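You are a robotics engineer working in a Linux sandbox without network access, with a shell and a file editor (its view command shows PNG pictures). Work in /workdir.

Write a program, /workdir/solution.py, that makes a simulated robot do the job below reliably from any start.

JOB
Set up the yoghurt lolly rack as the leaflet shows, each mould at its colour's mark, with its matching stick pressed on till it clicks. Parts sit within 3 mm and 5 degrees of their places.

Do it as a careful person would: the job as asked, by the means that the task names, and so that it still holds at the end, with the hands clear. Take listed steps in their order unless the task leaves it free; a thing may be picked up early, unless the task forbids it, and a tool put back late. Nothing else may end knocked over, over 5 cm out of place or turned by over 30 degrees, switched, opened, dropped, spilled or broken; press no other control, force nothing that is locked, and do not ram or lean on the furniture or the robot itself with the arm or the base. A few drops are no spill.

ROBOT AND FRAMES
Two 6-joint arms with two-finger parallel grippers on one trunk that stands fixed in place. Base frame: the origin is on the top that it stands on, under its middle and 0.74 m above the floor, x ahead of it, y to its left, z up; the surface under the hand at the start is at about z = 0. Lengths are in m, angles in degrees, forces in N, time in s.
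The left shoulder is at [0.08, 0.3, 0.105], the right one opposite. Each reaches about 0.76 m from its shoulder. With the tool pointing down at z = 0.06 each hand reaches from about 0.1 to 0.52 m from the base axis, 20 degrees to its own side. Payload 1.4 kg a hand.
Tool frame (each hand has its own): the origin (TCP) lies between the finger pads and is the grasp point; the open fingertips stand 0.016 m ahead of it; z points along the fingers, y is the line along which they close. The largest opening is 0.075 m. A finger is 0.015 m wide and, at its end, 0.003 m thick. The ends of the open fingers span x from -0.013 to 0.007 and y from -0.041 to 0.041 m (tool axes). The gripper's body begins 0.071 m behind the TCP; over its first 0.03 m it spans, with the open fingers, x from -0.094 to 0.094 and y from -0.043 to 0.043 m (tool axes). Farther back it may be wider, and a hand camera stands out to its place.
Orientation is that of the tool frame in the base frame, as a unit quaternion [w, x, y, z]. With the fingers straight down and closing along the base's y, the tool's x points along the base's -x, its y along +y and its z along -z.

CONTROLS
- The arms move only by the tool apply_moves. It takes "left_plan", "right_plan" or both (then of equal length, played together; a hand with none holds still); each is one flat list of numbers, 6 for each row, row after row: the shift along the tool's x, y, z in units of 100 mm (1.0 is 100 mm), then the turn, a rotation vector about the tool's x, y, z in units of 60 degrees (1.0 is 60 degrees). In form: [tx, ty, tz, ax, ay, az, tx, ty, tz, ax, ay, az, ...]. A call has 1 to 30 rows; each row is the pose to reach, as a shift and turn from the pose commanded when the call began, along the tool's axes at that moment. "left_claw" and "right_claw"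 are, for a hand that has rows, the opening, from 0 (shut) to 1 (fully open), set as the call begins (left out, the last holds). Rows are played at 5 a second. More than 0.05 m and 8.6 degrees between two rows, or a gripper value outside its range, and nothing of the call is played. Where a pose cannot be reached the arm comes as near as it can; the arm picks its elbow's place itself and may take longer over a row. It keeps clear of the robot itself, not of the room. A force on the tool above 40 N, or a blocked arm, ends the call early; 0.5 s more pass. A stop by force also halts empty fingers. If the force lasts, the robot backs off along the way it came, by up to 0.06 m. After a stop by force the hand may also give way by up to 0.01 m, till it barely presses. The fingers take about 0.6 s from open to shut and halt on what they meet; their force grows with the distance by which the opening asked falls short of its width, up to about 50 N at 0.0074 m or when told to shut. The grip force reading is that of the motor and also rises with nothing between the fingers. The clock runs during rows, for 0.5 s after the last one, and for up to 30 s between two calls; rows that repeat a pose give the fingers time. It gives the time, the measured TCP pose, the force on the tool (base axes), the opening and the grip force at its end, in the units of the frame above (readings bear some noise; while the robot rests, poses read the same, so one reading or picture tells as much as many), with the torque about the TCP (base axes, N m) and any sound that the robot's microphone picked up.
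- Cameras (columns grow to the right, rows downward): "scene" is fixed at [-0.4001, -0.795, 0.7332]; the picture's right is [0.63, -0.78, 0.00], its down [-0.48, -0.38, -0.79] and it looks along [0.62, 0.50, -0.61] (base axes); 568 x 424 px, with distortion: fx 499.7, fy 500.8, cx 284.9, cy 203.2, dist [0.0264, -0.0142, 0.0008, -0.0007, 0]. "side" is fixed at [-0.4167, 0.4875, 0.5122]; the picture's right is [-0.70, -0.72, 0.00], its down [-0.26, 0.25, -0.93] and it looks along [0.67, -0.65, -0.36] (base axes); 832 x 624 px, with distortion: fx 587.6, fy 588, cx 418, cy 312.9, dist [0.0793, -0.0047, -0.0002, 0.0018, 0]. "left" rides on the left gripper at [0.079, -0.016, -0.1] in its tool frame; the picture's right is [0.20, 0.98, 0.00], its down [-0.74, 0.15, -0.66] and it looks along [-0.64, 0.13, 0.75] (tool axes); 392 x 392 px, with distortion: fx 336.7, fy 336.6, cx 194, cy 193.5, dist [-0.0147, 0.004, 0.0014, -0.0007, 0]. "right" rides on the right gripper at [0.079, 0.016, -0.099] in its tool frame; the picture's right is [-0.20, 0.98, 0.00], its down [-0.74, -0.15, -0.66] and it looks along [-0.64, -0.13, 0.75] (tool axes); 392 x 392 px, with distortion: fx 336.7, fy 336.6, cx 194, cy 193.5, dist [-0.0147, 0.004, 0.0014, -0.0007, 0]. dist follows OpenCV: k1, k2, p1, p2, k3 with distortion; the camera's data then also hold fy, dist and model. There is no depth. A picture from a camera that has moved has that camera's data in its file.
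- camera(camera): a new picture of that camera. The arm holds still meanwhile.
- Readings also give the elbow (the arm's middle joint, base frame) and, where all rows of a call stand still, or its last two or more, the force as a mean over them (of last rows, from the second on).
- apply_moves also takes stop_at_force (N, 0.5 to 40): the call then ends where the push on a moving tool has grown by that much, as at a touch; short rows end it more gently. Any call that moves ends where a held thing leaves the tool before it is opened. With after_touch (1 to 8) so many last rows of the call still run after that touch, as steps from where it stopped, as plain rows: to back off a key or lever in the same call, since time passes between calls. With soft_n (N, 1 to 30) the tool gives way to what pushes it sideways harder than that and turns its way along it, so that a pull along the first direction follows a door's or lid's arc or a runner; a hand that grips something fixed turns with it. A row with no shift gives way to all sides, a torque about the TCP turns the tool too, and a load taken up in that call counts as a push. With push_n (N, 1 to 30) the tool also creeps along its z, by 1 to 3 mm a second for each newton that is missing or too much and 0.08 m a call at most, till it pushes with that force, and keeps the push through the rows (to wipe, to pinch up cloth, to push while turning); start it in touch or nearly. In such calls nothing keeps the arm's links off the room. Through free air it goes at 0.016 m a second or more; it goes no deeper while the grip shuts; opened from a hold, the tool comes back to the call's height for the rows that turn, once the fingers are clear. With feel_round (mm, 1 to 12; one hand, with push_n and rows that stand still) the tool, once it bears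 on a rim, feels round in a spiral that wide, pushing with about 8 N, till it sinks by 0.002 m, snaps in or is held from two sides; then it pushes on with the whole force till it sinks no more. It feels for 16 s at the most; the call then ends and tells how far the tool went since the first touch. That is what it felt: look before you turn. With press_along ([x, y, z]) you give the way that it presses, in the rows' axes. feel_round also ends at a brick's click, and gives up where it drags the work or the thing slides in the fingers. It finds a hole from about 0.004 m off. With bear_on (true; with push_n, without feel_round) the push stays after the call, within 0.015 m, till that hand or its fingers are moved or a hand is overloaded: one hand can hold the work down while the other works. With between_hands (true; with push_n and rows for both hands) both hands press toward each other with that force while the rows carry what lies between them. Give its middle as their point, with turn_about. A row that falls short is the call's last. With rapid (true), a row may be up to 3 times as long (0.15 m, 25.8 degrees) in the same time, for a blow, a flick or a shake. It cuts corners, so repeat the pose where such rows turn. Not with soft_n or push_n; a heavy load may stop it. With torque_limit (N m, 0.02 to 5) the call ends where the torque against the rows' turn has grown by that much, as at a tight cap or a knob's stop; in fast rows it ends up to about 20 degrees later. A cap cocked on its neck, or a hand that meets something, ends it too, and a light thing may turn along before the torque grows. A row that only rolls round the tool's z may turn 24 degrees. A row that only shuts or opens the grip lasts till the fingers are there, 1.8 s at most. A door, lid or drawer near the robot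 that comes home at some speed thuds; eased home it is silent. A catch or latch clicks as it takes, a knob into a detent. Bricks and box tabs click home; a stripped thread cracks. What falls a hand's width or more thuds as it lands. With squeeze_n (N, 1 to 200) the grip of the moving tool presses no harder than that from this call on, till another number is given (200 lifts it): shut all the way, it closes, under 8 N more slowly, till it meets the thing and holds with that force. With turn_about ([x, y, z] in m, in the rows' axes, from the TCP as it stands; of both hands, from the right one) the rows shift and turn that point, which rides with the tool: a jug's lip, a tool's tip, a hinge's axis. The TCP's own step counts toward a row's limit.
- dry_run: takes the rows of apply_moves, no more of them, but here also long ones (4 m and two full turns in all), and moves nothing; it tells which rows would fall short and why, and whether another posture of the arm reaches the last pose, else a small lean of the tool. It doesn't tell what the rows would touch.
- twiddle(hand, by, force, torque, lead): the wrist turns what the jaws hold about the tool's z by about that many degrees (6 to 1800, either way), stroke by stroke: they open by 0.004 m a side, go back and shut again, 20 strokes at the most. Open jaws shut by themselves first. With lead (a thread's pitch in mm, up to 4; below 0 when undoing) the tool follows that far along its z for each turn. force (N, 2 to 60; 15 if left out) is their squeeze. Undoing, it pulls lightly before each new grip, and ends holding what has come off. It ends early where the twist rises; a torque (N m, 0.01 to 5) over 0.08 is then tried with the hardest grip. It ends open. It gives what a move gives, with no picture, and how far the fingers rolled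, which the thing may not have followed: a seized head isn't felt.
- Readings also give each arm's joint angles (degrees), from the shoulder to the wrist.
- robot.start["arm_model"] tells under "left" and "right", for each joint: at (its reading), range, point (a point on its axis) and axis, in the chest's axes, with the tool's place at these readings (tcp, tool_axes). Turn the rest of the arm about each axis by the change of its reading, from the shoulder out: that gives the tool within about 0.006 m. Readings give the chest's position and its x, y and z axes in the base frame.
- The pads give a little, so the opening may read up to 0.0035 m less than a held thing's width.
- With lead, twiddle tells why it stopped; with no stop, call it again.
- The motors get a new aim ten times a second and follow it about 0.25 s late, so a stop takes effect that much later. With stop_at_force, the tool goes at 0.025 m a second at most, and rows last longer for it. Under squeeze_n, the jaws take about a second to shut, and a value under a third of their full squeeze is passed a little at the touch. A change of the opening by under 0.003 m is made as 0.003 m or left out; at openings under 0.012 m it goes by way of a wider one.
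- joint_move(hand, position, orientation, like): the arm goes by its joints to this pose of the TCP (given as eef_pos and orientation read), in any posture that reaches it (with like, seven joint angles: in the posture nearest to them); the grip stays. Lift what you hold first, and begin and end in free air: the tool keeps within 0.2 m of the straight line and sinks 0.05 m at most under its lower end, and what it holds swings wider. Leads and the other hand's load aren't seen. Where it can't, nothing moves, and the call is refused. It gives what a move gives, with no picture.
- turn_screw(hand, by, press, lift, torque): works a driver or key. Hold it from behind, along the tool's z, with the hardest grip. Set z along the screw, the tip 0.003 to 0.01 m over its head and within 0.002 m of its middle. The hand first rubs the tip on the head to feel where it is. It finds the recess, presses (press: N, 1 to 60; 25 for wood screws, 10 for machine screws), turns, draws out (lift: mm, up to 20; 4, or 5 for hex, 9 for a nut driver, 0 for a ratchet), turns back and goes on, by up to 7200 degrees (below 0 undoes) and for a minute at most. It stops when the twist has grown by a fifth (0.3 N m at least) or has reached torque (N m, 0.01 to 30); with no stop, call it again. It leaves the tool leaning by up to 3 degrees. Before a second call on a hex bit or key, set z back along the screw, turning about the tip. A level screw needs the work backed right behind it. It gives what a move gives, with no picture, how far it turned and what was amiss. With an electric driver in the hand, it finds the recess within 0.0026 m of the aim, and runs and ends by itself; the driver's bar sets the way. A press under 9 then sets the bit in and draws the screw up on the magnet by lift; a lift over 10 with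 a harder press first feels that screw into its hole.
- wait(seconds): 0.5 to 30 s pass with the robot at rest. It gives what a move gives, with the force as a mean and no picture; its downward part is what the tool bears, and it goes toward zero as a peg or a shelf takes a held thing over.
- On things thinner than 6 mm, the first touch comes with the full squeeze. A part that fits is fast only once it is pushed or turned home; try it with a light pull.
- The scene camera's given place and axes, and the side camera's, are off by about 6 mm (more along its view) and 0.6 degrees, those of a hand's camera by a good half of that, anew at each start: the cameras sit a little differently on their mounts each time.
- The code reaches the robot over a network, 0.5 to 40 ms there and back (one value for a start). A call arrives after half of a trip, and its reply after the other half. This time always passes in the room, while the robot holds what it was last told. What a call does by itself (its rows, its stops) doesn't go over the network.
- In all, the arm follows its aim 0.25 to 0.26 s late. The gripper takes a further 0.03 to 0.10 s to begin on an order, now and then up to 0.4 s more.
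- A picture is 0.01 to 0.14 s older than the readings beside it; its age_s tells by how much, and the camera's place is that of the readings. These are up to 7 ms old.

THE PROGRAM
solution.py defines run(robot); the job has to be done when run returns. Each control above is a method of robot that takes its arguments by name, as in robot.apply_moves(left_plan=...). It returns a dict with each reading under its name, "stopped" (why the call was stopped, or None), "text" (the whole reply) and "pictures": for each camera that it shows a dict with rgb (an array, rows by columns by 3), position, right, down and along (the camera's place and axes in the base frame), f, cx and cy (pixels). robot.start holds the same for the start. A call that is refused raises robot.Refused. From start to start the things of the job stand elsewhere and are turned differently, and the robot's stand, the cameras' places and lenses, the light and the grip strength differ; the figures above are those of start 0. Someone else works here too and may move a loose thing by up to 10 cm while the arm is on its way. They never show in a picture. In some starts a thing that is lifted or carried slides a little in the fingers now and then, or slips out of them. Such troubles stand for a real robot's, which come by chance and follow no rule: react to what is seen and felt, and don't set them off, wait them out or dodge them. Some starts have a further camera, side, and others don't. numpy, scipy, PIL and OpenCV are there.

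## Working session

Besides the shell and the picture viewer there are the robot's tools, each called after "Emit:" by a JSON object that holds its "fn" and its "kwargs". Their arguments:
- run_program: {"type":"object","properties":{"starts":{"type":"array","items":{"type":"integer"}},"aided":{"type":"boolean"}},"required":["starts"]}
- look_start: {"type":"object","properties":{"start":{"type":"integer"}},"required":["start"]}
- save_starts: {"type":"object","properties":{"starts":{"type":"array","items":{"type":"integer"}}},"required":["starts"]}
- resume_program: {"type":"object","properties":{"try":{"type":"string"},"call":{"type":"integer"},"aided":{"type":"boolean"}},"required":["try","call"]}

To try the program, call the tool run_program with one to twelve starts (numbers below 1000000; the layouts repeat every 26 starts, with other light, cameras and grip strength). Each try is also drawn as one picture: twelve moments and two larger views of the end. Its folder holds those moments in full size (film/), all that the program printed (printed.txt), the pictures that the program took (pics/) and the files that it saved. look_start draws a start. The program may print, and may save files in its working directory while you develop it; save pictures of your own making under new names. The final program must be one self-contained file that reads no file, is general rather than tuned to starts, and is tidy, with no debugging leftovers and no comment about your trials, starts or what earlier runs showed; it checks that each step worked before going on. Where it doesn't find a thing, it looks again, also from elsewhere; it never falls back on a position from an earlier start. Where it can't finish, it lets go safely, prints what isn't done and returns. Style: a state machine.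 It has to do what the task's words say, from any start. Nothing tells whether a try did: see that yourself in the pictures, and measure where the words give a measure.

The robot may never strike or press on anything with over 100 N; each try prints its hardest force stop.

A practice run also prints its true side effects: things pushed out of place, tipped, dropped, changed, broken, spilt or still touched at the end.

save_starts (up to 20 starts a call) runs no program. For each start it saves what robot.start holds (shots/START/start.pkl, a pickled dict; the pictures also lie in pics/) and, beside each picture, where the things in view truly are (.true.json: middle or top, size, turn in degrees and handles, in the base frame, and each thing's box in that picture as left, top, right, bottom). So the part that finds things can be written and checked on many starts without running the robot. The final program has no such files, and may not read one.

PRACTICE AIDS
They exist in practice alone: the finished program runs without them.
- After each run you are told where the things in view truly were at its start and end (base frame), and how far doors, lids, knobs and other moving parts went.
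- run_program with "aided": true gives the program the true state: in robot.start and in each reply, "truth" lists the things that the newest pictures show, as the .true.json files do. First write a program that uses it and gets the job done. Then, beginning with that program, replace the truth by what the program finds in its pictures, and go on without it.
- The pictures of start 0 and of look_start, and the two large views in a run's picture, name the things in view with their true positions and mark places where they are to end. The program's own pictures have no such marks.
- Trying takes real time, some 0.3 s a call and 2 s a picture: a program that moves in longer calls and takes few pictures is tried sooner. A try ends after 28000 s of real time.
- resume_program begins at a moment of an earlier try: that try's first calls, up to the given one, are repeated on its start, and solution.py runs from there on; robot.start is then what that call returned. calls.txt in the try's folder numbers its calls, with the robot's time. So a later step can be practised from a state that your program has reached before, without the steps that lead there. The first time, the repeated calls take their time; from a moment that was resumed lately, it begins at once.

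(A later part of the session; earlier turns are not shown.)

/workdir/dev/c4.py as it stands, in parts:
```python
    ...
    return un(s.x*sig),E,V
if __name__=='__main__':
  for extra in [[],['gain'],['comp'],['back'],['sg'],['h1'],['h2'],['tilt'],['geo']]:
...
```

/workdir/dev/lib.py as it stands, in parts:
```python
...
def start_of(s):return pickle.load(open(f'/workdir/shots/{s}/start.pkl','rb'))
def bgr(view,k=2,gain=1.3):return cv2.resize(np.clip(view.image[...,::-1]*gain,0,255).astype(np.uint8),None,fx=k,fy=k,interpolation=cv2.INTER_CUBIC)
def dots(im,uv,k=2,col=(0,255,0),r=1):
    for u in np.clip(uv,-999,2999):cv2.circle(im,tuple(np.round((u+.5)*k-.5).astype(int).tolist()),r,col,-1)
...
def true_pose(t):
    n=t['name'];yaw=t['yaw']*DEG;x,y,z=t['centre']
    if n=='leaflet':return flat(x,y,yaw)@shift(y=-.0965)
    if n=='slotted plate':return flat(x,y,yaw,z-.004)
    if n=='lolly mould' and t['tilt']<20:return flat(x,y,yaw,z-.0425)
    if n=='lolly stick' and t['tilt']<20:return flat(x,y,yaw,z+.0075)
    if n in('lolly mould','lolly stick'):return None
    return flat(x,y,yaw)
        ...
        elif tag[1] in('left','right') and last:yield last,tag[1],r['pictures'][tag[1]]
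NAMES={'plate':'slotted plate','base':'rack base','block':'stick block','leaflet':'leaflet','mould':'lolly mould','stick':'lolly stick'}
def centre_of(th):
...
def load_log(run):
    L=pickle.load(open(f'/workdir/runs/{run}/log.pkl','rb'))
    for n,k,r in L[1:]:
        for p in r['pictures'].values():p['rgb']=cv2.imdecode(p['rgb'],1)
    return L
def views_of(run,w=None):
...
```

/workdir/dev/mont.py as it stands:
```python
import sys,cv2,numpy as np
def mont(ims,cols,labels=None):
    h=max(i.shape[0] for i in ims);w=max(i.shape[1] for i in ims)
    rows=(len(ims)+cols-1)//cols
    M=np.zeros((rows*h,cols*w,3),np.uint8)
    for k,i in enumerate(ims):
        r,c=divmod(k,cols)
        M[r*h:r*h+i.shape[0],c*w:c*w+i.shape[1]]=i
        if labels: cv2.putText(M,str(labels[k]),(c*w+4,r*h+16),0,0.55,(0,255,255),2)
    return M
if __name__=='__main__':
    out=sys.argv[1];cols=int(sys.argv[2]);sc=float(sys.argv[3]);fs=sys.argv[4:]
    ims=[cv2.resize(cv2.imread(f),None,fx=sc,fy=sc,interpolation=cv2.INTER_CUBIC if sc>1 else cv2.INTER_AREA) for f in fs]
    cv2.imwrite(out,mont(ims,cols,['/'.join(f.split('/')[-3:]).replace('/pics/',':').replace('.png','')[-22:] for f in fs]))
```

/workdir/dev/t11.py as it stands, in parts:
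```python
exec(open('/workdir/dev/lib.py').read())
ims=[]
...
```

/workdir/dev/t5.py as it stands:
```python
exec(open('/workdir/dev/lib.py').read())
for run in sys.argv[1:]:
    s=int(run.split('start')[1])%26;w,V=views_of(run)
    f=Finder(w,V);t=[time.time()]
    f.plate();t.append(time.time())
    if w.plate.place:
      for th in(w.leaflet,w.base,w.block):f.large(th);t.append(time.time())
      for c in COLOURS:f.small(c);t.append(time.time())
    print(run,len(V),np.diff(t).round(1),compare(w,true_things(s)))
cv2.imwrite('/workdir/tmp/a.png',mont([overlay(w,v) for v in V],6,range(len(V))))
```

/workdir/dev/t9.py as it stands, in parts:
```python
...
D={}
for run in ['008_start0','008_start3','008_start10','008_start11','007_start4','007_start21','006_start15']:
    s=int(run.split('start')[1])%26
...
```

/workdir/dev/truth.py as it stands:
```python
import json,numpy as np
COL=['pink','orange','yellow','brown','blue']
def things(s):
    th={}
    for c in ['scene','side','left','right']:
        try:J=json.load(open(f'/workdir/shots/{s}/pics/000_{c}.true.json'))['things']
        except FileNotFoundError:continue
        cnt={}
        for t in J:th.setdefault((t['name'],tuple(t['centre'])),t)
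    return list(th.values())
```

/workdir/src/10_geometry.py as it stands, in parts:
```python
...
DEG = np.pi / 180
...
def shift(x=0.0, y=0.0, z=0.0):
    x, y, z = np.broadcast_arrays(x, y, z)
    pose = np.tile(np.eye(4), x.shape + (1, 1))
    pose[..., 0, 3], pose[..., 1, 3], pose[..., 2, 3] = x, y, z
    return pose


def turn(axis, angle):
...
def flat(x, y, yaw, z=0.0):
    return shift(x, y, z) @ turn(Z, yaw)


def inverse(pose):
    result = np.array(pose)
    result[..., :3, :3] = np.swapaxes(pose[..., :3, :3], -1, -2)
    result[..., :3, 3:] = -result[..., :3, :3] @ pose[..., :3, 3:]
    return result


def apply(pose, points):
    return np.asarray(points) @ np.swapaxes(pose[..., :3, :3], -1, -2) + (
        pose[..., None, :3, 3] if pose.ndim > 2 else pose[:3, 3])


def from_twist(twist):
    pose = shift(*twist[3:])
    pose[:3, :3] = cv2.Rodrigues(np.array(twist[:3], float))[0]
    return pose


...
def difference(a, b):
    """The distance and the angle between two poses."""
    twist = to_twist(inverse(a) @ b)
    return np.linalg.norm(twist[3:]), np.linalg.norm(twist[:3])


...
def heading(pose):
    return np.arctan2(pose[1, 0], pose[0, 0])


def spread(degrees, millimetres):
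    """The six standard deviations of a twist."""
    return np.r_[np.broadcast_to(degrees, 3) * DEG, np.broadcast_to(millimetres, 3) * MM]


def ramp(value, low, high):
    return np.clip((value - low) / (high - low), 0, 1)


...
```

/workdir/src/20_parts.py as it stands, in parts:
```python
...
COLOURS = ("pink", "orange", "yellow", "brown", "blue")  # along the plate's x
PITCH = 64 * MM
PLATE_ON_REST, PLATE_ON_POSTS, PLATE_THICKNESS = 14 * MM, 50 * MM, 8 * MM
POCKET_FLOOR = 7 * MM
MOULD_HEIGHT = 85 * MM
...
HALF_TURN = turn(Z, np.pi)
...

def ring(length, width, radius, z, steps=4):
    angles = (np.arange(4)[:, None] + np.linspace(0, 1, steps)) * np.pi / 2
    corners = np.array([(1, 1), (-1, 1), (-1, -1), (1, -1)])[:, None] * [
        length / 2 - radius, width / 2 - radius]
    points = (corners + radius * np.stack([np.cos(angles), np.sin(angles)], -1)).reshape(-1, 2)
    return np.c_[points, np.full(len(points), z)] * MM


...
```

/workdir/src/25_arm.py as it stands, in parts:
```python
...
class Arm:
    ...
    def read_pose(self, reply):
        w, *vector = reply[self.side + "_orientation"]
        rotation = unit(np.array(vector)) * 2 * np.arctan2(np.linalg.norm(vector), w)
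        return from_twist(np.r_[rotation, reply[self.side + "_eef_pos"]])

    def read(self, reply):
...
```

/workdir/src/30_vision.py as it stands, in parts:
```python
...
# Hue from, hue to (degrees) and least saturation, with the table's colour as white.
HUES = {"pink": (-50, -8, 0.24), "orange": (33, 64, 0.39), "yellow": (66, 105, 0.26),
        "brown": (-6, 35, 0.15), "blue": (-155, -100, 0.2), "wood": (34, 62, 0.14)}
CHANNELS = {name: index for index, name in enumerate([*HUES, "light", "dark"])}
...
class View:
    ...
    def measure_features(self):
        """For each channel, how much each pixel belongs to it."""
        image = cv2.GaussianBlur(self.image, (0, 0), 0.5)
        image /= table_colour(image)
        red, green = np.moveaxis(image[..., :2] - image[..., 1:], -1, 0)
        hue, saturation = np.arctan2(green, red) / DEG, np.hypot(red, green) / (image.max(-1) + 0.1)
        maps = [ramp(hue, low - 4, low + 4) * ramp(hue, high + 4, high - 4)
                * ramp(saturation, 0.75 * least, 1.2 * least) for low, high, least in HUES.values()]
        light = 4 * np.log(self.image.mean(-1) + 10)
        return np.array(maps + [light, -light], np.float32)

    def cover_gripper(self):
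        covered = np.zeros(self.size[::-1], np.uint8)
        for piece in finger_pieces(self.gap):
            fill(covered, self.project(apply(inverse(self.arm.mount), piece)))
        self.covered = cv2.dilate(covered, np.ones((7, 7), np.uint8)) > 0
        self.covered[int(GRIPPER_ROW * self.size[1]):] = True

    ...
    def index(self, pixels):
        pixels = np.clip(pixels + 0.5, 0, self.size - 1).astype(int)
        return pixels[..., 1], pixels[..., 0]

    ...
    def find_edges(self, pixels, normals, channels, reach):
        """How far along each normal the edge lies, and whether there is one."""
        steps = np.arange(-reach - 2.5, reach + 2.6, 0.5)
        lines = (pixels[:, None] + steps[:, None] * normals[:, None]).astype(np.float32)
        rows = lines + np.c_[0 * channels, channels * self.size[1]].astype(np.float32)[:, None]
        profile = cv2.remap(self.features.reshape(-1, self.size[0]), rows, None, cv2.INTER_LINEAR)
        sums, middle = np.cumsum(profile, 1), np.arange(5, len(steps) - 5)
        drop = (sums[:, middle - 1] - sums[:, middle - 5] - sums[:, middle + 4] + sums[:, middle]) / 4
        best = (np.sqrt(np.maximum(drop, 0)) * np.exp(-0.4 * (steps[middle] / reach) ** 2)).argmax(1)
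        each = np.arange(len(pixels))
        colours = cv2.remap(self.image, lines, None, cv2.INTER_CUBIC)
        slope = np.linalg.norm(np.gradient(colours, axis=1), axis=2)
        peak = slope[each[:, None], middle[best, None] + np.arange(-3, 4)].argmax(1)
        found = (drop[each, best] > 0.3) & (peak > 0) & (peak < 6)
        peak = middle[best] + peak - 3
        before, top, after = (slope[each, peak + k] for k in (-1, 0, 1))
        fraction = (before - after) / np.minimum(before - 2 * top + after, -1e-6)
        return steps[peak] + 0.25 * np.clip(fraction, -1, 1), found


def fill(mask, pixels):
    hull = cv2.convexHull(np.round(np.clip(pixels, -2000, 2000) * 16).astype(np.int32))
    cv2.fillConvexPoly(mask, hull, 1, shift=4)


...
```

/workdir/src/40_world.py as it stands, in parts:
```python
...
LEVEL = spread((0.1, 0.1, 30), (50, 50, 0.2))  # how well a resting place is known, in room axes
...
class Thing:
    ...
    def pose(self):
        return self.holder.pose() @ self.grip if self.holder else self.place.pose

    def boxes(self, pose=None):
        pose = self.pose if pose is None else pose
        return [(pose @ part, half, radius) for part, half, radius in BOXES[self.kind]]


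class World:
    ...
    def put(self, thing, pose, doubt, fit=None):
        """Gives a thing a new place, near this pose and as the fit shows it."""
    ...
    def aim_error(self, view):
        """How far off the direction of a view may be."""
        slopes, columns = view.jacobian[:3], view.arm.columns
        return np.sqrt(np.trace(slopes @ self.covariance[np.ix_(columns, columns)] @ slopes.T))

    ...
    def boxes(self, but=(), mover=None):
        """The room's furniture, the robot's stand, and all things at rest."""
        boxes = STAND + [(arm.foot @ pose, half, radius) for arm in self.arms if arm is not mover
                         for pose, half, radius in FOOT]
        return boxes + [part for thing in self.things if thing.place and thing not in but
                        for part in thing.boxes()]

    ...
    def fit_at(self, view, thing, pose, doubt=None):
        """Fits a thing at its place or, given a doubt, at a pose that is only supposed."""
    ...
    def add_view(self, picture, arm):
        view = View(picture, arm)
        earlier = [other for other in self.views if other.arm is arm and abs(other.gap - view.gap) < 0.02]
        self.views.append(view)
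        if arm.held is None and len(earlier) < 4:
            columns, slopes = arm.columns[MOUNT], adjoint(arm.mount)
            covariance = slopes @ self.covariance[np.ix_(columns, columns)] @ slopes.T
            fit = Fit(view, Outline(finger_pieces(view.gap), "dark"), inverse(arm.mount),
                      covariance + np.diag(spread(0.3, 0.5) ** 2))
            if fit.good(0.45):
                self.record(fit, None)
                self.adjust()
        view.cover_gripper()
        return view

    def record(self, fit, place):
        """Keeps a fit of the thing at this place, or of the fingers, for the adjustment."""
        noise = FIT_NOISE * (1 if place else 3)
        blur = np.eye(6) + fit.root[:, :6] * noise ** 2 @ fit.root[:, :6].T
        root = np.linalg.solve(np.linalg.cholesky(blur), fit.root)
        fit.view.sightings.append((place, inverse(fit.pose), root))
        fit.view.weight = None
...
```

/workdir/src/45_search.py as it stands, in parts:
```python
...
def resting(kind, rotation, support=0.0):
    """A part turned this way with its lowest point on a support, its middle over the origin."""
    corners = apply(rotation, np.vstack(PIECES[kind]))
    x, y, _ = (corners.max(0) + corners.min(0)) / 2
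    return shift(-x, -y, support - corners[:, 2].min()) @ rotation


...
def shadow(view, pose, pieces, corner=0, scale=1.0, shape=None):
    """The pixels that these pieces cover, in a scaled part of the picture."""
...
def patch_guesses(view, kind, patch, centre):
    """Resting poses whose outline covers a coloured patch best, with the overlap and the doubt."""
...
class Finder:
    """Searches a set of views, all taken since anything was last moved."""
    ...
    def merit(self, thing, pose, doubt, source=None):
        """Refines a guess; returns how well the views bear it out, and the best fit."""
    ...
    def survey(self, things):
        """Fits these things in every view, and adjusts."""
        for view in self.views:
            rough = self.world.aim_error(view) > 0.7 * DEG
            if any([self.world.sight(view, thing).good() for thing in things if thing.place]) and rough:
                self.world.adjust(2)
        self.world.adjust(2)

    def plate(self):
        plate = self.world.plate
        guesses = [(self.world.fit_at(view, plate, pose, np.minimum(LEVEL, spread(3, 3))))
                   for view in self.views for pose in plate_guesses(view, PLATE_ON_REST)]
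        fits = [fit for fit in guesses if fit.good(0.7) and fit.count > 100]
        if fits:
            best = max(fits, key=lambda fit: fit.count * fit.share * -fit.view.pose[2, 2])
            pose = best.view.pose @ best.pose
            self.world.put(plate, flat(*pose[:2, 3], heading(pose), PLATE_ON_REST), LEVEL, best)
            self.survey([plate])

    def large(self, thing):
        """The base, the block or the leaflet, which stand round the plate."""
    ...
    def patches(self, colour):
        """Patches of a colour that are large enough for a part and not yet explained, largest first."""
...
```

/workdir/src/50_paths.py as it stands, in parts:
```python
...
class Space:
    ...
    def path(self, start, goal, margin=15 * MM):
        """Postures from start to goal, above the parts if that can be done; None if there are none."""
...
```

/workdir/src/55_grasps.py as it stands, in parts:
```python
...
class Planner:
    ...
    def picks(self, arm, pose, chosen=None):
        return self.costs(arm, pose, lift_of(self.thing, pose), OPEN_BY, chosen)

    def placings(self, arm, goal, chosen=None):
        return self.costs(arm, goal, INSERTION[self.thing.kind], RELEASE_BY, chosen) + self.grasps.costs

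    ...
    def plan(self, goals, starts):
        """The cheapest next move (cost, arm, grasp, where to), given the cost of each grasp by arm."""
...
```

View /workdir/tmp/a.png

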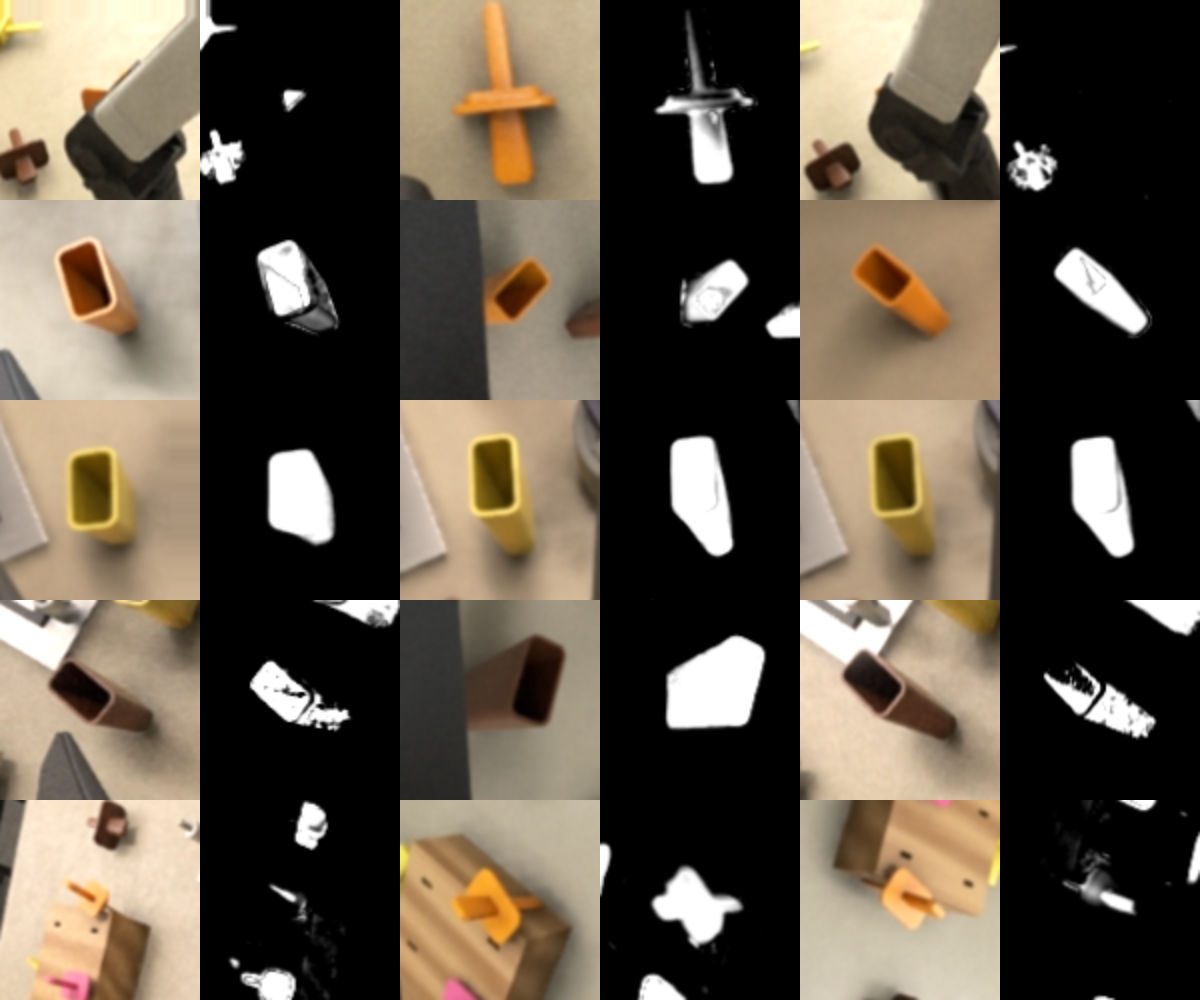

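```bash
cd /workdir && cat > dev/t12.py <<'E'
exec(open('/workdir/dev/lib.py').read())
for s in range(26):
    T=true_things(s);b=[t for t in T if t['name']=='stick block'][0];B=inverse(true_pose(b))
    print(s,[(apply(B,t['centre'])*1000).round().astype(int).tolist()+[t['tilt'],round((t['yaw']-b['yaw']+90)%180-90)] for t in T if t['name']=='lolly stick' and t['centre'][2]>.03])
w,V=views_of('008_start10')
f=Finder(w,V);f.plate()
for th in(w.leaflet,w.base,w.block):f.large(th)
for v,patch,c in f.patches('yellow'):
    G=patch_guesses(v,'mould',patch,c);g=max(G,key=lambda g:g[0]);m,ft=f.merit(w.moulds[2],g[1],g[2],v)
    print(V.index(v),c,g[1][:3,3],round(g[0],2),m,ft.count,ft.share,ft.surprise,[(x.count,round(x.share,2)) for x in [w.fit_at(u,w.moulds[2],ft.view.pose@ft.pose,spread(2,2)) for u in V] if x.count>15])
E
python dev/t12.py
```

```text
0 [[-45, 0, 55, 0, 0], [-45, 70, 55, 0, 0]]
1 [[-45, 0, 55, 0, 0], [-45, 70, 55, 0, 0]]
2 [[-45, -1, 55, 0, 0], [-42, 101, 54, 1, -66]]
3 [[-45, -1, 55, 0, 0], [78, 24, 54, 2, -80], [-45, 70, 55, 0, 0]]
4 [[-45, 0, 55, 0, 0], [84, 53, 53, 6, 40]]
5 [[-44, -1, 55, 0, 0], [45, 0, 55, 0, 0], [-44, 69, 55, 0, 0]]
6 [[-45, 0, 55, 0, 0], [45, 0, 55, 0, 0], [5, 101, 54, 3, 41]]
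7 [[-45, 0, 55, 0, 0]]
8 [[-45, 0, 55, 0, 0], [-80, 79, 54, 3, 79]]
9 [[45, 0, 55, 0, 0], [-83, 62, 54, 5, 39]]
10 [[-45, -70, 55, 0, 0]]
11 [[-45, 0, 55, 0, 0], [-39, -104, 53, 9, -15]]
12 [[-46, 0, 55, 0, 0], [82, -31, 54, 4, -44]]
13 [[-45, 0, 55, 0, 0], [81, 3, 54, 3, 68]]
14 [[-45, 0, 55, 0, 0], [-85, 67, 53, 8, 53]]
15 [[-45, 0, 55, 0, 0], [-45, -70, 55, 0, 0], [45, -70, 55, 0, 0]]
16 [[-45, 1, 55, 0, 0], [-11, -103, 53, 7, 20]]
17 [[-45, 0, 55, 0, 0], [-30, -100, 54, 3, -14], [83, 49, 54, 5, -37]]
18 [[-45, -1, 55, 0, 0], [-45, -70, 55, 0, 0]]
19 [[-45, -70, 55, 0, 0]]
20 [[-44, 0, 55, 0, 0], [-12, 102, 54, 2, -78]]
21 [[-45, 0, 55, 0, 0], [-28, -100, 54, 4, -7]]
22 [[-45, 0, 55, 0, 0], [-45, -70, 55, 0, 0], [45, 1, 55, 0, 0]]
23 [[-46, 0, 55, 0, 0], [44, 1, 55, 0, 0], [-80, 70, 54, 1, -44]]
24 [[-46, -70, 55, 0, 0], [45, 0, 55, 0, 0]]
25 [[-83, -8, 54, 4, -7], [45, 0, 55, 0, 0]]
14 [230.933 222.864] [0.098 0.01  0.   ] 0.87 0 62 0.41935483870967744 0.6617499981815593 [(np.int64(57), np.float64(0.33)), (np.int64(20), np.float64(0.55)), (np.int64(62), np.float64(0.37)), (np.int64(60), np.float64(0.45)), (np.int64(48), np.float64(0.65))]
16 [232.809 224.542] [0.098 0.011 0.   ] 0.83 0 62 0.3709677419354839 1.1400422509909698 [(np.int64(54), np.float64(0.56)), (np.int64(21), np.float64(0.62)), (np.int64(59), np.float64(0.51)), (np.int64(60), np.float64(0.48)), (np.int64(48), np.float64(0.67))]
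2 [354.826 141.793] [0.1   0.011 0.   ] 0.83 0 56 0.32142857142857145 0.6242561014992439 [(np.int64(57), np.float64(0.39)), (np.int64(21), np.float64(0.52)), (np.int64(62), np.float64(0.42)), (np.int64(60), np.float64(0.52)), (np.int64(48), np.float64(0.65))]
5 [155.714 277.923] [ 0.37  -0.666  0.03 ] 0.51 0 35 0.22857142857142856 2.9337712917968624 [(np.int64(34), np.float64(0.21)), (np.int64(60), np.float64(0.15)), (np.int64(39), np.float64(0.21)), (np.int64(39), np.float64(0.18))]
17 [172.183 237.417] [0.105 0.012 0.   ] 0.87 -30.677692307692325 47 0.6808510638297872 1.8631688931248502 [(np.int64(57), np.float64(0.35)), (np.int64(21), np.float64(0.52)), (np.int64(65), np.float64(0.42)), (np.int64(60), np.float64(0.43)), (np.int64(47), np.float64(0.64))]
11 [227.879 162.226] [ 0.28  -0.666  0.017] 0.45 0 61 0.26229508196721313 3.1053956153951607 [(np.int64(26), np.float64(0.08)), (np.int64(49), np.float64(0.37)), (np.int64(61), np.float64(0.28)), (np.int64(30), np.float64(0.6)), (np.int64(32), np.float64(0.53))]
16 [37.96  40.585] [ 0.311 -0.621  0.017] 0.59 -26.372466335931968 21 0.8095238095238095 3.1939827813467128 [(np.int64(27), np.float64(0.11)), (np.int64(62), np.float64(0.27)), (np.int64(54), np.float64(0.33)), (np.int64(21), np.float64(0.86)), (np.int64(21), np.float64(0.81))]
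14 [38.777 38.574] [ 0.302 -0.627  0.017] 0.59 -22.04117647058824 21 0.7619047619047619 3.628830905628024 [(np.int64(61), np.float64(0.3)), (np.int64(54), np.float64(0.33)), (np.int64(21), np.float64(0.81)), (np.int64(21), np.float64(0.86))]
7 [138.941 204.863] [ 0.093 -0.009  0.03 ] 0.66 -79.7060810810811 21 0.5238095238095238 2.0192340855119717 [(np.int64(72), np.float64(0.12)), (np.int64(21), np.float64(0.67)), (np.int64(75), np.float64(0.15)), (np.int64(75), np.float64(0.08)), (np.int64(55), np.float64(0.31))]
```

```bash
cd /workdir && cat > dev/t12.py <<'E'
exec(open('/workdir/dev/lib.py').read())
w,V=views_of('008_start10')
f=Finder(w,V);f.plate()
for th in(w.leaflet,w.base,w.block):f.large(th)
ims=[]
print([t for t in true_things(10) if t['name']=='lolly mould'])
for v,patch,c in f.patches('yellow')[:3]:
    G=patch_guesses(v,'mould',patch,c);g=max(G,key=lambda g:g[0]);m,ft=f.merit(w.moulds[2],g[1],g[2],v)
    im=bgr(v,5);dots(im,ft.pixels,5,r=2);off,found=v.find_edges(ft.pixels,ft.normals,ft.channels,2);dots(im,(ft.pixels+off[:,None]*ft.normals)[found],5,(255,0,0),2)
    print(heading(g[1])/DEG,v.pose[:3,3],(v.pose@ft.pose)[:3,3],w.aim_error(v)/DEG,len(v.sightings))
    ims.append(cv2.getRectSubPix(im,(450,450),tuple(map(float,c*5))))
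cv2.imwrite('/workdir/tmp/a.png',mont(ims,3))
E
rm -f tmp/*.png; python dev/t12.py
```

```text
[{'name': 'lolly mould', 'centre': [0.157, 0.173, 0.012], 'size': [0.048, 0.027, 0.085], 'yaw': 51.0, 'tilt': 88, 'foot_top_z': [-0.004, 0.027], 'box': [109, 179, 141, 201]}, {'name': 'lolly mould', 'centre': [0.47, 0.177, 0.043], 'size': [0.048, 0.027, 0.085], 'yaw': 178.0, 'tilt': 0, 'foot_top_z': [0.0, 0.085], 'box': [194, 102, 212, 133]}, {'name': 'lolly mould', 'centre': [0.101, 0.006, 0.043], 'size': [0.048, 0.027, 0.085], 'yaw': -110.0, 'tilt': 0, 'foot_top_z': [0.0, 0.085], 'box': [137, 210, 160, 244]}, {'name': 'lolly mould', 'centre': [0.159, 0.083, 0.043], 'size': [0.048, 0.027, 0.085], 'yaw': 41.0, 'tilt': 0, 'foot_top_z': [0.0, 0.085], 'box': [136, 181, 154, 214]}, {'name': 'lolly mould', 'centre': [0.42, 0.037, 0.043], 'size': [0.048, 0.027, 0.085], 'yaw': 121.0, 'tilt': 0, 'foot_top_z': [0.0, 0.085], 'box': [217, 134, 237, 162]}]
75.0 [0.099 0.182 0.421] [0.098 0.01  0.   ] 0.4689368366451619 3
75.0 [0.101 0.18  0.419] [ 0.099  0.01  -0.001] 0.46855734051409276 3
75.0 [0.054 0.149 0.509] [0.099 0.011 0.   ] 0.4682644930828338 5
```

View /workdir/tmp/a.png

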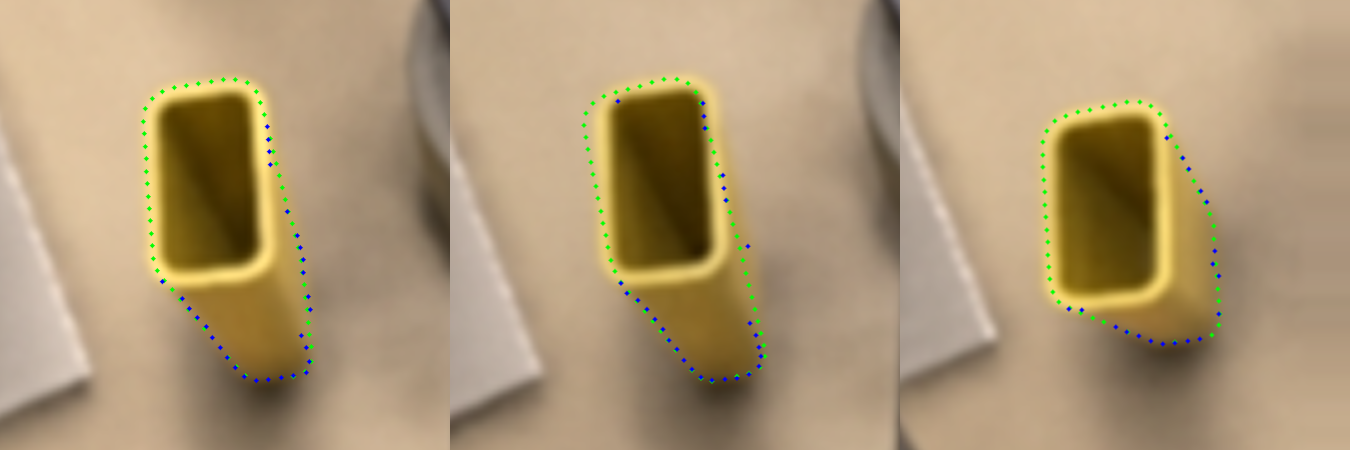

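```bash
cd /workdir && python - <<'E'
p='src/30_vision.py';s=open(p).read()
a=s.index('        peak = slope[each[:, None], middle[best, None]');b=s.index('def fill(')
s=s[:a]+'''        around = slope[each[:, None], middle[best, None] + np.arange(-4, 5)]
        peaks = around[:, 1:-1] * (around[:, 1:-1] >= np.maximum(around[:, :-2], around[:, 2:]))
        peak, sharp = peaks.argmax(1), peaks.any(1)
        before, top, after = (around[each, peak + k] for k in range(3))
        fraction = np.clip((before - after) / np.minimum(before - 2 * top + after, -1e-6), -1, 1)
        return steps[middle[best]] + sharp * (0.5 * (peak - 3) + 0.25 * fraction), drop[each, best] > 0.3


'''+s[b:]
s=s.replace('"orange": (33, 64, 0.39)','"orange": (35, 64, 0.22)')
s=s.replace('''        light = 4 * np.log(self.image.mean(-1) + 10)
''','''        self.brighter_than_wood = np.maximum(ramp(saturation, 0.3, 0.45), ramp(np.hypot(red, green), 0.3, 0.42))
        light = 4 * np.log(self.image.mean(-1) + 10)
''')
s=s.replace('''    def cover_gripper(self):''','''    def discount_wood(self, mask):
        """Where wood may show, it takes a stronger colour to count as orange."""
        orange, where = self.features[CHANNELS["orange"]], cv2.dilate(mask, np.ones((9, 9), np.uint8)) > 0
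        orange[where] = np.minimum(orange, self.brighter_than_wood)[where]

    def cover_gripper(self):''')
open(p,'w').write(s)
p='src/40_world.py';s=open(p).read()
s=s.replace('''        view.cover_gripper()
        return view
''','''        view.cover_gripper()
        self.mask_wood(view)
        return view

    def mask_wood(self, view):
        for thing in (self.block, self.rest):
            if thing.place:
                view.discount_wood(shadow(view, shift(), [corners_of(part) for part in thing.boxes()]))
''')
open(p,'w').write(s)
p='src/20_parts.py';s=open(p).read()
s=s.replace('''def ring(length''','''def corners_of(part):
    pose, half, _ = part
    return apply(pose, half * list(itertools.product((-1, 1), repeat=3)))


def ring(length''')
open(p,'w').write(s)
p='src/45_search.py';s=open(p).read()
s=s.replace('''            self.survey([plate])
''','''            self.survey([plate])
            self.world.put(self.world.rest, shift(z=-PLATE_ON_REST) @ plate.pose, LEVEL)
''')
s=s.replace('''        for view in self.views:
            explained = np.zeros''','''        for view in self.views:
            world.mask_wood(view)
            explained = np.zeros''')
open(p,'w').write(s)
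E
python - <<'E'
import sys;sys.path.insert(0,'/workdir/dev')
from truth import *
for s in range(26):
    T={t['name']:t for t in things(s)};print((np.array(T['plate rest']['centre'])-T['slotted plate']['centre']).round(3)[:2],T['plate rest']['yaw']-T['slotted plate']['yaw'],end='; ')
E
rm -f tmp/*.png; python dev/t5.py 008_start0 008_start3 008_start10 008_start11
```

```text
[0. 0.] 0.0; [0. 0.] 0.0; [0. 0.] 0.0; [0. 0.] 0.0; [0. 0.] 0.0; [0. 0.] 0.0; [0. 0.] 0.0; [0. 0.] 0.0; [0. 0.] 0.0; [0. 0.] 0.0; [0. 0.] 0.0; [0. 0.] 0.0; [0. 0.] 0.0; 008_start0 18 [2.7 1.4 1.2 1.2 0.5 0.5 0.5 0.6 0.5] shift [-0.007 -0.005] scale 1.000 orange stick:MISSING brown mould:[ 0. -1. -1.] yaw-10 tilt0/0
008_start3 18 [1.8 0.9 1.5 1.  0.4 0.8 0.4 0.6 0.4] shift [0.001 0.004] scale 0.997 orange mould:[-1. -1. -0.] yaw-5 tilt0/0
008_start10 18 [3.6 1.4 1.1 1.7 0.5 0.6 0.5 0.6 0.8] shift [-0.009  0.001] scale 1.000 pink mould:[ 1. -0. -0.] yaw6 tilt7/88
008_start11 18 [2.9 1.3 1.1 1.2 0.4 0.4 0.4 0.6 0.5] shift [-0.004  0.005] scale 0.996 Traceback (most recent call last):
  File "<stdin>", line 4, in <module>
KeyError: 'plate rest'
```

```bash
cd /workdir && cat > dev/t13.py <<'E'
exec(open('/workdir/dev/lib.py').read())
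L=load_log('008_start3');w=World(L[0][2]);a=w.arms[1];cmd=a.reading;rd=a.reading
for n,k,r in L[1:]:
    if 'right_plan' in k:
        row=np.reshape(k['right_plan'],(-1,6));T=from_twist(np.r_[row[-1,3:]*60*DEG,row[-1,:3]/10]);cmd=cmd@T;e=rd@T;rd=a.read_pose(r)
        print(len(row),'vs chain',((rd-cmd)[:3,3]*1000).round(1),'vs reading',((rd-e)[:3,3]*1000).round(1),(np.array(difference(rd,e))*[1000,1/DEG]).round(2),r['right_contact_force'],r['time_s'])
print(L[5][2].keys());print([r for n,k,r in L if n=='apply_moves'][3]['text'])
E
python dev/t13.py
```

```text
8 vs chain [-1.   0.1 -0.5] vs reading [-1.   0.1 -0.5] [1.12 0.24] [0.1, -0.5, 0.3] 5.2
16 vs chain [ 0.6 -0.1  0.3] vs reading [ 1.5 -0.   1. ] [1.86 0.5 ] [-0.1, 0.8, 0.7] 12.6
10 vs chain [ 0.1 -1.1  0.3] vs reading [-0.7 -0.6  0.7] [1.18 0.28] [-0.5, 0.2, -0.2] 18.3
30 vs chain [-0.4 -0.4  0.9] vs reading [ 0.6  0.7 -1.4] [1.7  0.49] [-0.5, -0.8, -0.1] 27.2
3 vs chain [ 0.2 -0.8  0. ] vs reading [ 0.7 -0.5 -0.9] [1.25 0.4 ] [0.7, -0.3, 0.6] 28.3
13 vs chain [-0.1 -1.   0.3] vs reading [-0.2 -0.1 -0.2] [0.34 0.05] [0.0, -0.1, -0.4] 34.2
10 vs chain [-0.1 -0.3  0.3] vs reading [ 0.2  0.7 -0.6] [0.97 0.44] [0.1, 0.6, 1.4] 38.9
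30 vs chain [ 0.3 -0.6 -1. ] vs reading [ 0.6 -0.4 -2. ] [2.12 0.32] [0.9, 1.4, 0.3] 47.3
6 vs chain [ 1.3 -0.7 -0.6] vs reading [1.  0.1 0.4] [1.13 0.15] [-0.5, -0.5, 0.0] 49.0
30 vs chain [ 0.1 -0.9  0.2] vs reading [ 0.1 -0.3 -0.6] [0.65 0.31] [1.0, -0.2, 0.3] 59.7
7 vs chain [-1.  -1.2 -0.9] vs reading [-1.1 -0.1 -1.2] [1.63 0.34] [-0.3, -1.0, 0.0] 61.6
3 vs chain [ 0.  -0.6  0.4] vs reading [1.  0.6 1.3] [1.77 0.17] [-0.3, 0.3, 0.7] 64.8
dict_keys(['stopped', 'text', 'time_s', 'left_eef_pos', 'left_orientation', 'left_contact_force', 'left_ft_torque', 'left_finger_gap', 'left_grasp_force', 'left_joint angles', 'left_elbow', 'right_eef_pos', 'right_orientation', 'right_contact_force', 'right_ft_torque', 'right_finger_gap', 'right_grasp_force', 'right_joint angles', 'right_elbow', "left joints allow a turn about the tool's z of", 'chest position', 'chest axes', 'pictures'])
time_s: 12.6
left_eef_pos: [0.1217, 0.1032, 0.4042]
left_orientation: [-0.1, -0.308, 0.818, -0.475]
left_contact_force: [0.3, 1.3, -1.4]
left_ft_torque: [0.03, -0.01, 0.02]
left_finger_gap: 0.0751
left_grasp_force: 0.1
left_joint angles: [27.6, -32.8, 0.0, 84.8, 84.3, 46.8, 87.0]
left_elbow: [-0.049, 0.357, 0.3271]
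right_eef_pos: [0.1983, -0.4386, 0.3279]
right_orientation: [-0.002, -0.571, 0.728, -0.378]
right_contact_force: [-0.1, 0.8, 0.7]
right_ft_torque: [0.0, -0.03, 0.0]
right_finger_gap: 0.0751
right_grasp_force: 0.1
right_joint angles: [-6.9, -37.7, 0.0, 97.8, 85.3, 119.9, -92.7]
right_elbow: [-0.081, -0.283, 0.3139]
right joints allow a turn about the tool's z of: [250.0, -20.0]
chest position: [-0.0001, 0.0, 0.1051]
chest axes: [[1.0, 0.0, 0.0], [0.0, 1.0, 0.0], [0.0, 0.0, 1.0]]
```

```bash
cd /workdir && cat > dev/feas.py <<'E'
exec(open('/workdir/dev/lib.py').read())
def true_world(s,sign=1):
    w=World(start_of(s));T=true_things(s);ms=list(w.moulds);ss=list(w.sticks);rng=np.random.default_rng(s+100*sign+1000);rng.shuffle(ms);rng.shuffle(ss)
    for t in T:
        n=t['name'];x,y,z=t['centre']
        th={'rack base':w.base,'slotted plate':w.plate,'stick block':w.block,'leaflet':w.leaflet,'plate rest':w.rest}.get(n) or (ms if n=='lolly mould' else ss).pop()
        p=true_pose(t)
        if p is None:p=flat(x,y,t['yaw']*DEG+(sign<0)*np.pi)@resting(th.kind,turn(X,(t['tilt'] if th.kind=='stick' else 92.6)*DEG))
        w.put(th,p,LEVEL)
    if not w.rest.place:w.put(w.rest,shift(z=-.014)@w.plate.pose,LEVEL)
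    return w
def goals_of(w,th):
    if th.kind=='plate':
        g=w.base.pose@shift(z=PLATE_ON_POSTS);return [g if g[:3,0]@w.leaflet.pose[:3,0]>0 else g@HALF_TURN]
    k=COLOURS.index(th.colour);g=w.plate.pose@shift((k-2)*PITCH,0,POCKET_FLOOR-PLATE_ON_POSTS+(MOULD_HEIGHT if th.kind=='stick' else 0));return [g,g@HALF_TURN]
if __name__=='__main__':
  for s in map(int,sys.argv[2:]):
    w=true_world(s,int(sys.argv[1]));out=[];t0=time.time()
    for group in([w.plate],w.moulds,w.sticks):
        todo=list(group);fails=0;n={}
        while todo and fails<len(todo):
            th=todo[0];P=Planner(w,th);G=goals_of(w,th)
            cost,arm,g,to=P.plan(G,{a:P.picks(a,th.pose)+P.grasps.costs for a in w.arms});n[th]=n.get(th,0)+1
            if not np.isfinite(cost) or n[th]>4:todo.append(todo.pop(0));fails+=1;continue
            fails=0;home=any(to is x or np.allclose(to,x) for x in G);tool=th.pose@P.grasps.poses[g]
            out.append(f"{th.kind[0]}{'' if th.pose[2,2]>.9 else '_'}{arm.side[0].upper()}{cost:.0f}{'' if home else '>'}")
            th.place.pose=to
            if home:todo.pop(0)
        out+=[f'FAIL({th.kind} {th.pose[:3,3].round(2)} up{th.pose[2,2]:.1f})' for th in todo]
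    print(s,'%.0fs'%(time.time()-t0),' '.join(out),flush=True)
E
(python dev/feas.py 1 $(seq 0 12) > tmp/f1.txt 2>&1 & python dev/feas.py 1 $(seq 13 25) > tmp/f2.txt 2>&1; wait); cat tmp/f1.txt tmp/f2.txt
```

```text
0 2s pR0 mL1 mR0 mR1 mR0 mR1 s_R7> s_L2 s_R6> s_R3 s_R9> s_R3 sR0 sR0
1 4s pR0 mL1 mL1 mR1 mR0 mL4> mR1 sR0 s_R8> s_L2 sR1 s_R10> s_R3 s_R19> s_R17> s_R17> s_R17> FAIL(stick [ 0.15 -0.66  0.02] up0.0)
2 1s pR0 mR1 mR1 mR0 mR1 mR0 s_R3 sR0 s_R8> s_R3 sR0 s_R4
3 2s pR0 mR0 mR0 mR0 mR0 mR0 s_R6> s_R3 sR3 s_R11> s_R3 FAIL(stick [ 0.74 -0.29  0.06] up1.0) FAIL(stick [ 0.75 -0.42  0.06] up1.0)
4 2s pL0 mL0 mL0 mL0 mL0 mL1 sR2 sR1 s_R3 s_L11> s_L3 s_R2
5 2s pR0 mL1 mR1 mR1 mR0 mR0 sR0 s_R3 sR0 sR0 s_R18> s_R16> s_R16> s_R16> FAIL(stick [ 0.09 -0.52  0.02] up0.0)
6 2s pR0 mL0 mL0 mL1 mR1 mL1 sR1 sR0 s_R9> s_L3 sR1 FAIL(stick [ 0.26 -0.39  0.02] up-0.4)
7 5s pR0 mL1 mR1 mR1 mL4> mR0 mR1 s_R13> s_R3 s_R6 s_R17> s_R16> s_R16> s_R16> sR0 FAIL(stick [ 0.49 -0.55  0.02] up-0.4) FAIL(stick [ 0.12 -0.53  0.02] up0.0)
8 2s pR0 mL1 mL1 mR0 mR0 mR2 sR0 s_R3 s_R16> s_R16> s_R16> s_R16> FAIL(stick [ 0.11 -0.56  0.02] up0.0) FAIL(stick [ 0.12 -0.4   0.02] up-0.4) FAIL(stick [ 0.44 -0.46  0.06] up1.0)
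9 2s pL0 mL0 mL0 mL0 mL0 mL0 s_L10> s_L3 s_L5 sL0 FAIL(stick [0.27 0.02 0.02] up-0.3) FAIL(stick [ 0.33 -0.14  0.06] up1.0)
10 3s pR0 mL1 mL1 mR1 mR2 m_R4 s_R8> s_L2 s_R8> s_R2 sR1 FAIL(stick [ 0.34 -0.65  0.02] up-0.4) FAIL(stick [ 0.46 -0.4   0.02] up0.0)
11 1s pR0 mR0 mL1 mR1 mR1 mR0 s_R4 sR1 FAIL(stick [ 0.75 -0.24  0.02] up0.0) FAIL(stick [ 0.69 -0.51  0.02] up0.0) FAIL(stick [ 0.58 -0.38  0.06] up1.0)
12 5s pR0 mL1 mR0 mR1 mL4> mR1 mR1 s_R6> s_R2 sR0 s_R16> s_L16> s_L16> s_L16> sR3 s_R18> s_R18> s_R18> s_R18> FAIL(stick [ 0.1  -0.54  0.02] up0.0) FAIL(stick [0.34 0.05 0.02] up0.0)
13 2s pR0 mR0 mR1 mR0 mR0 mR1 sR2 s_R6> s_R3 s_R6> s_R3 FAIL(stick [ 0.67 -0.46  0.06] up1.0) FAIL(stick [ 0.72 -0.27  0.02] up0.0)
14 4s pR0 mL1 mR1 mR1 mR1 mR1 sR0 s_R8> s_L2 sR1 s_R17> s_L17> s_L17> s_L17> FAIL(stick [0.29 0.13 0.02] up0.0) FAIL(stick [-0.02 -0.44  0.02] up0.0)
15 8s pR0 mL0 mL0 mL0 mL1 mL1 sR2 s_R22> s_R16> s_R16> s_R16> sR1 sR0 s_R17> s_R17> s_R17> s_R17> FAIL(stick [ 0.09 -0.54  0.02] up0.0) FAIL(stick [0.3  0.23 0.02] up0.0)
16 3s pL0 mL1 mL1 mL2 mL0 mL0 sL1 s_L18> s_L18> s_L18> s_L18> s_L18> s_L17> s_L17> s_L17> sL1 FAIL(stick [ 0.39 -0.04  0.02] up-0.4) FAIL(stick [0.09 0.59 0.02] up0.0) FAIL(stick [0.32 0.6  0.02] up0.0)
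17 4s pR0 mL1 mR1 mR0 mL5> mR2 mR1 sR1 s_R10> s_R2 s_R9> s_R3 sR1 sR17> s_R17> s_R17> s_R17> FAIL(stick [ 0.17 -0.73  0.02] up0.0)
18 5s pL0 mL0 mL0 mL0 mL0 mL0 s_L21> s_L18> s_L16> s_L16> s_R8> s_L3 s_R9> s_L2 sR0 FAIL(stick [ 0.2  -0.11  0.06] up1.0) FAIL(stick [0.2  0.47 0.02] up0.0)
19 6s pR0 mL1 mL1 mR1 mR1 mL4> mR0 s_R9> s_R2 s_R3 s_R21> s_L19> s_R18> s_R18> s_R18> s_R17> s_R17> s_R17> sR0 FAIL(stick [0.34 0.07 0.02] up0.0) FAIL(stick [0.16 0.08 0.02] up0.0)
20 4s pR0 mL1 mR0 mR1 mR1 mR1 sR1 sR1 s_R5 s_R23> s_L17> s_L17> s_L17> s_R18> s_R18> s_R16> s_R16> FAIL(stick [ 0.09 -0.52  0.02] up0.0) FAIL(stick [0.39 0.05 0.02] up0.0)
21 4s pR0 mL0 mR1 mL0 mL1 mR6> mR0 sR2 s_R5 s_R12> s_L2 s_R6> s_L2 FAIL(stick [ 0.14 -0.34  0.06] up1.0)
22 3s pR0 mL0 mL1 mL1 mR1 mL4> mR1 sR0 s_R9> s_R2 sR0 s_R10> s_L2 sR1
23 2s pR0 mR1 mR0 mR0 mR0 mR3 sR0 sR0 sR1 s_R6> s_R3 FAIL(stick [ 0.13 -0.41  0.02] up0.0)
24 3s pR0 mR0 mR1 mR1 mR0 mR1 s_R11> s_L2 s_R10> s_R3 sR0 sR1 FAIL(stick [ 0.34 -0.42  0.02] up-0.4)
25 2s pR0 mR0 mR1 mR0 mR1 FAIL(mould [-0.02 -0.11  0.02] up-0.0) s_R5 sR2 sR0 s_R6> s_R3 FAIL(stick [ 0.59 -0.2   0.02] up0.0)
```

```bash
cd /workdir && cat > dev/feas2.py <<'E'
__name__='x';exec(open('/workdir/dev/feas.py').read())
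leans=np.array(list(range(-120,121,8)))
for s in range(26):
    w=true_world(s);w.plate.place.pose=goals_of(w,w.plate)[0]
    for m in w.moulds:m.place.pose=goals_of(w,m)[0]
    for th in w.sticks:th.place=None
    row=[]
    for th in w.sticks:
        P=Planner(w,th);r=''
        for a in w.arms:
            c=np.min([P.placings(a,g) for g in goals_of(w,th)],0).reshape(2,4,-1).min(0)[1::2].min(0);ok=np.isfinite(c)
            if ok.any():r+=f'{a.side[0]}{abs(leans[ok]).min()}-{abs(leans[ok]).max()}'
        row.append(f'{r:15s}')
    print(f'{s:2d}',w.base.pose[:2,3].round(2),round(heading(w.plate.pose)/DEG),*row)
E
python dev/feas2.py
```

```text
 0 [ 0.29 -0.26] -89 l32-80r8-88     l64-80r8-80     r8-48           r8-40           r8-80          
 1 [ 0.24 -0.17] -96 l16-88r8-72     l24-80r8-72     l40-80r8-80     l80-80r8-64     r8-24          
 2 [ 0.28 -0.24] -89 l32-80r8-88     l48-80r8-80     r8-80           r8-40           r8-48          
 3 [ 0.34 -0.34] -116 l64-96r8-88     l72-96r8-88     l88-96r8-80     r8-80           r8-72          
 4 [0.28 0.08] -93 l8-80           l8-80r40-80     l8-88r24-80     l16-88r16-80    l16-88r8-80    
 5 [ 0.26 -0.22] -87 l24-80r8-80     l56-72r8-80     r8-48           r8-32           r8-32          
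 6 [ 0.2 -0.1] -96 l8-64r16-64     l8-64r8-64      l24-80r8-56     l40-80r8-48     r16-40         
 7 [ 0.24 -0.2 ] -84 l24-64r8-80     r8-72           r8-72           r8-32           r8-24          
 8 [ 0.22 -0.19] -88 l24-72r8-72     l40-64r8-72     r8-64           r8-24           r8-8           
 9 [0.29 0.23] -90 l8-40           l8-40           l8-80           l8-80r48-80     l8-88r24-80    
10 [ 0.2  -0.19] -90 l16-72r8-64     l40-64r8-64     r8-48           r16-32                         
11 [ 0.26 -0.27] -61 r8-40           r8-24           r8-32           r8-80           r8-80          
12 [ 0.22 -0.22] -82 r8-72           r8-80           r8-40           r8-16           r8-24          
13 [ 0.38 -0.21] -46 r8-80           r8-80           r8-88           r16-88          r24-88         
14 [ 0.23 -0.18] -94 l16-80r8-72     l24-80r8-72     l48-80r8-80     r8-40           r8-8           
15 [ 0.16 -0.05] -89 l8-48r24-56     l8-40r8-40      l24-48r8-40     r8-48           r16-40         
16 [0.22 0.3 ] -90 l8-80           l8-24           l8-16           l8-40           l8-80r56-64    
17 [ 0.2 -0.2] -89 l24-64r8-64     l48-64r8-64     r8-56           r8-24                          
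18 [0.23 0.15] -99 l8-24           l8-40           l8-72           l8-80           l8-64r16-56    
19 [ 0.23 -0.22] -80 r8-72           r8-72           r8-32           r8-24           r8-32          
20 [ 0.23 -0.22] -94 l24-80r8-72     l40-80r8-72     l64-80r8-64     r8-24           r8-16          
21 [ 0.2  -0.04] -100 l8-80           l8-72r16-64     l8-64r8-56      l16-80r8-48     l40-80r16-40   
22 [ 0.22 -0.12] -100 l16-88r16-64    l16-80r8-64     l24-80r8-56     l40-80r8-48     r16-40         
23 [ 0.28 -0.27] -89 l40-80r8-88     l64-80r8-80     r8-40           r8-40           r8-80          
24 [ 0.28 -0.24] -93 l24-88r8-80     l40-88r8-80     l80-88r8-80     r8-32           r8-40          
25 [ 0.3  -0.13] -45 l16-72r8-80     l32-64r8-80     r8-80           r8-80           r8-88          
```

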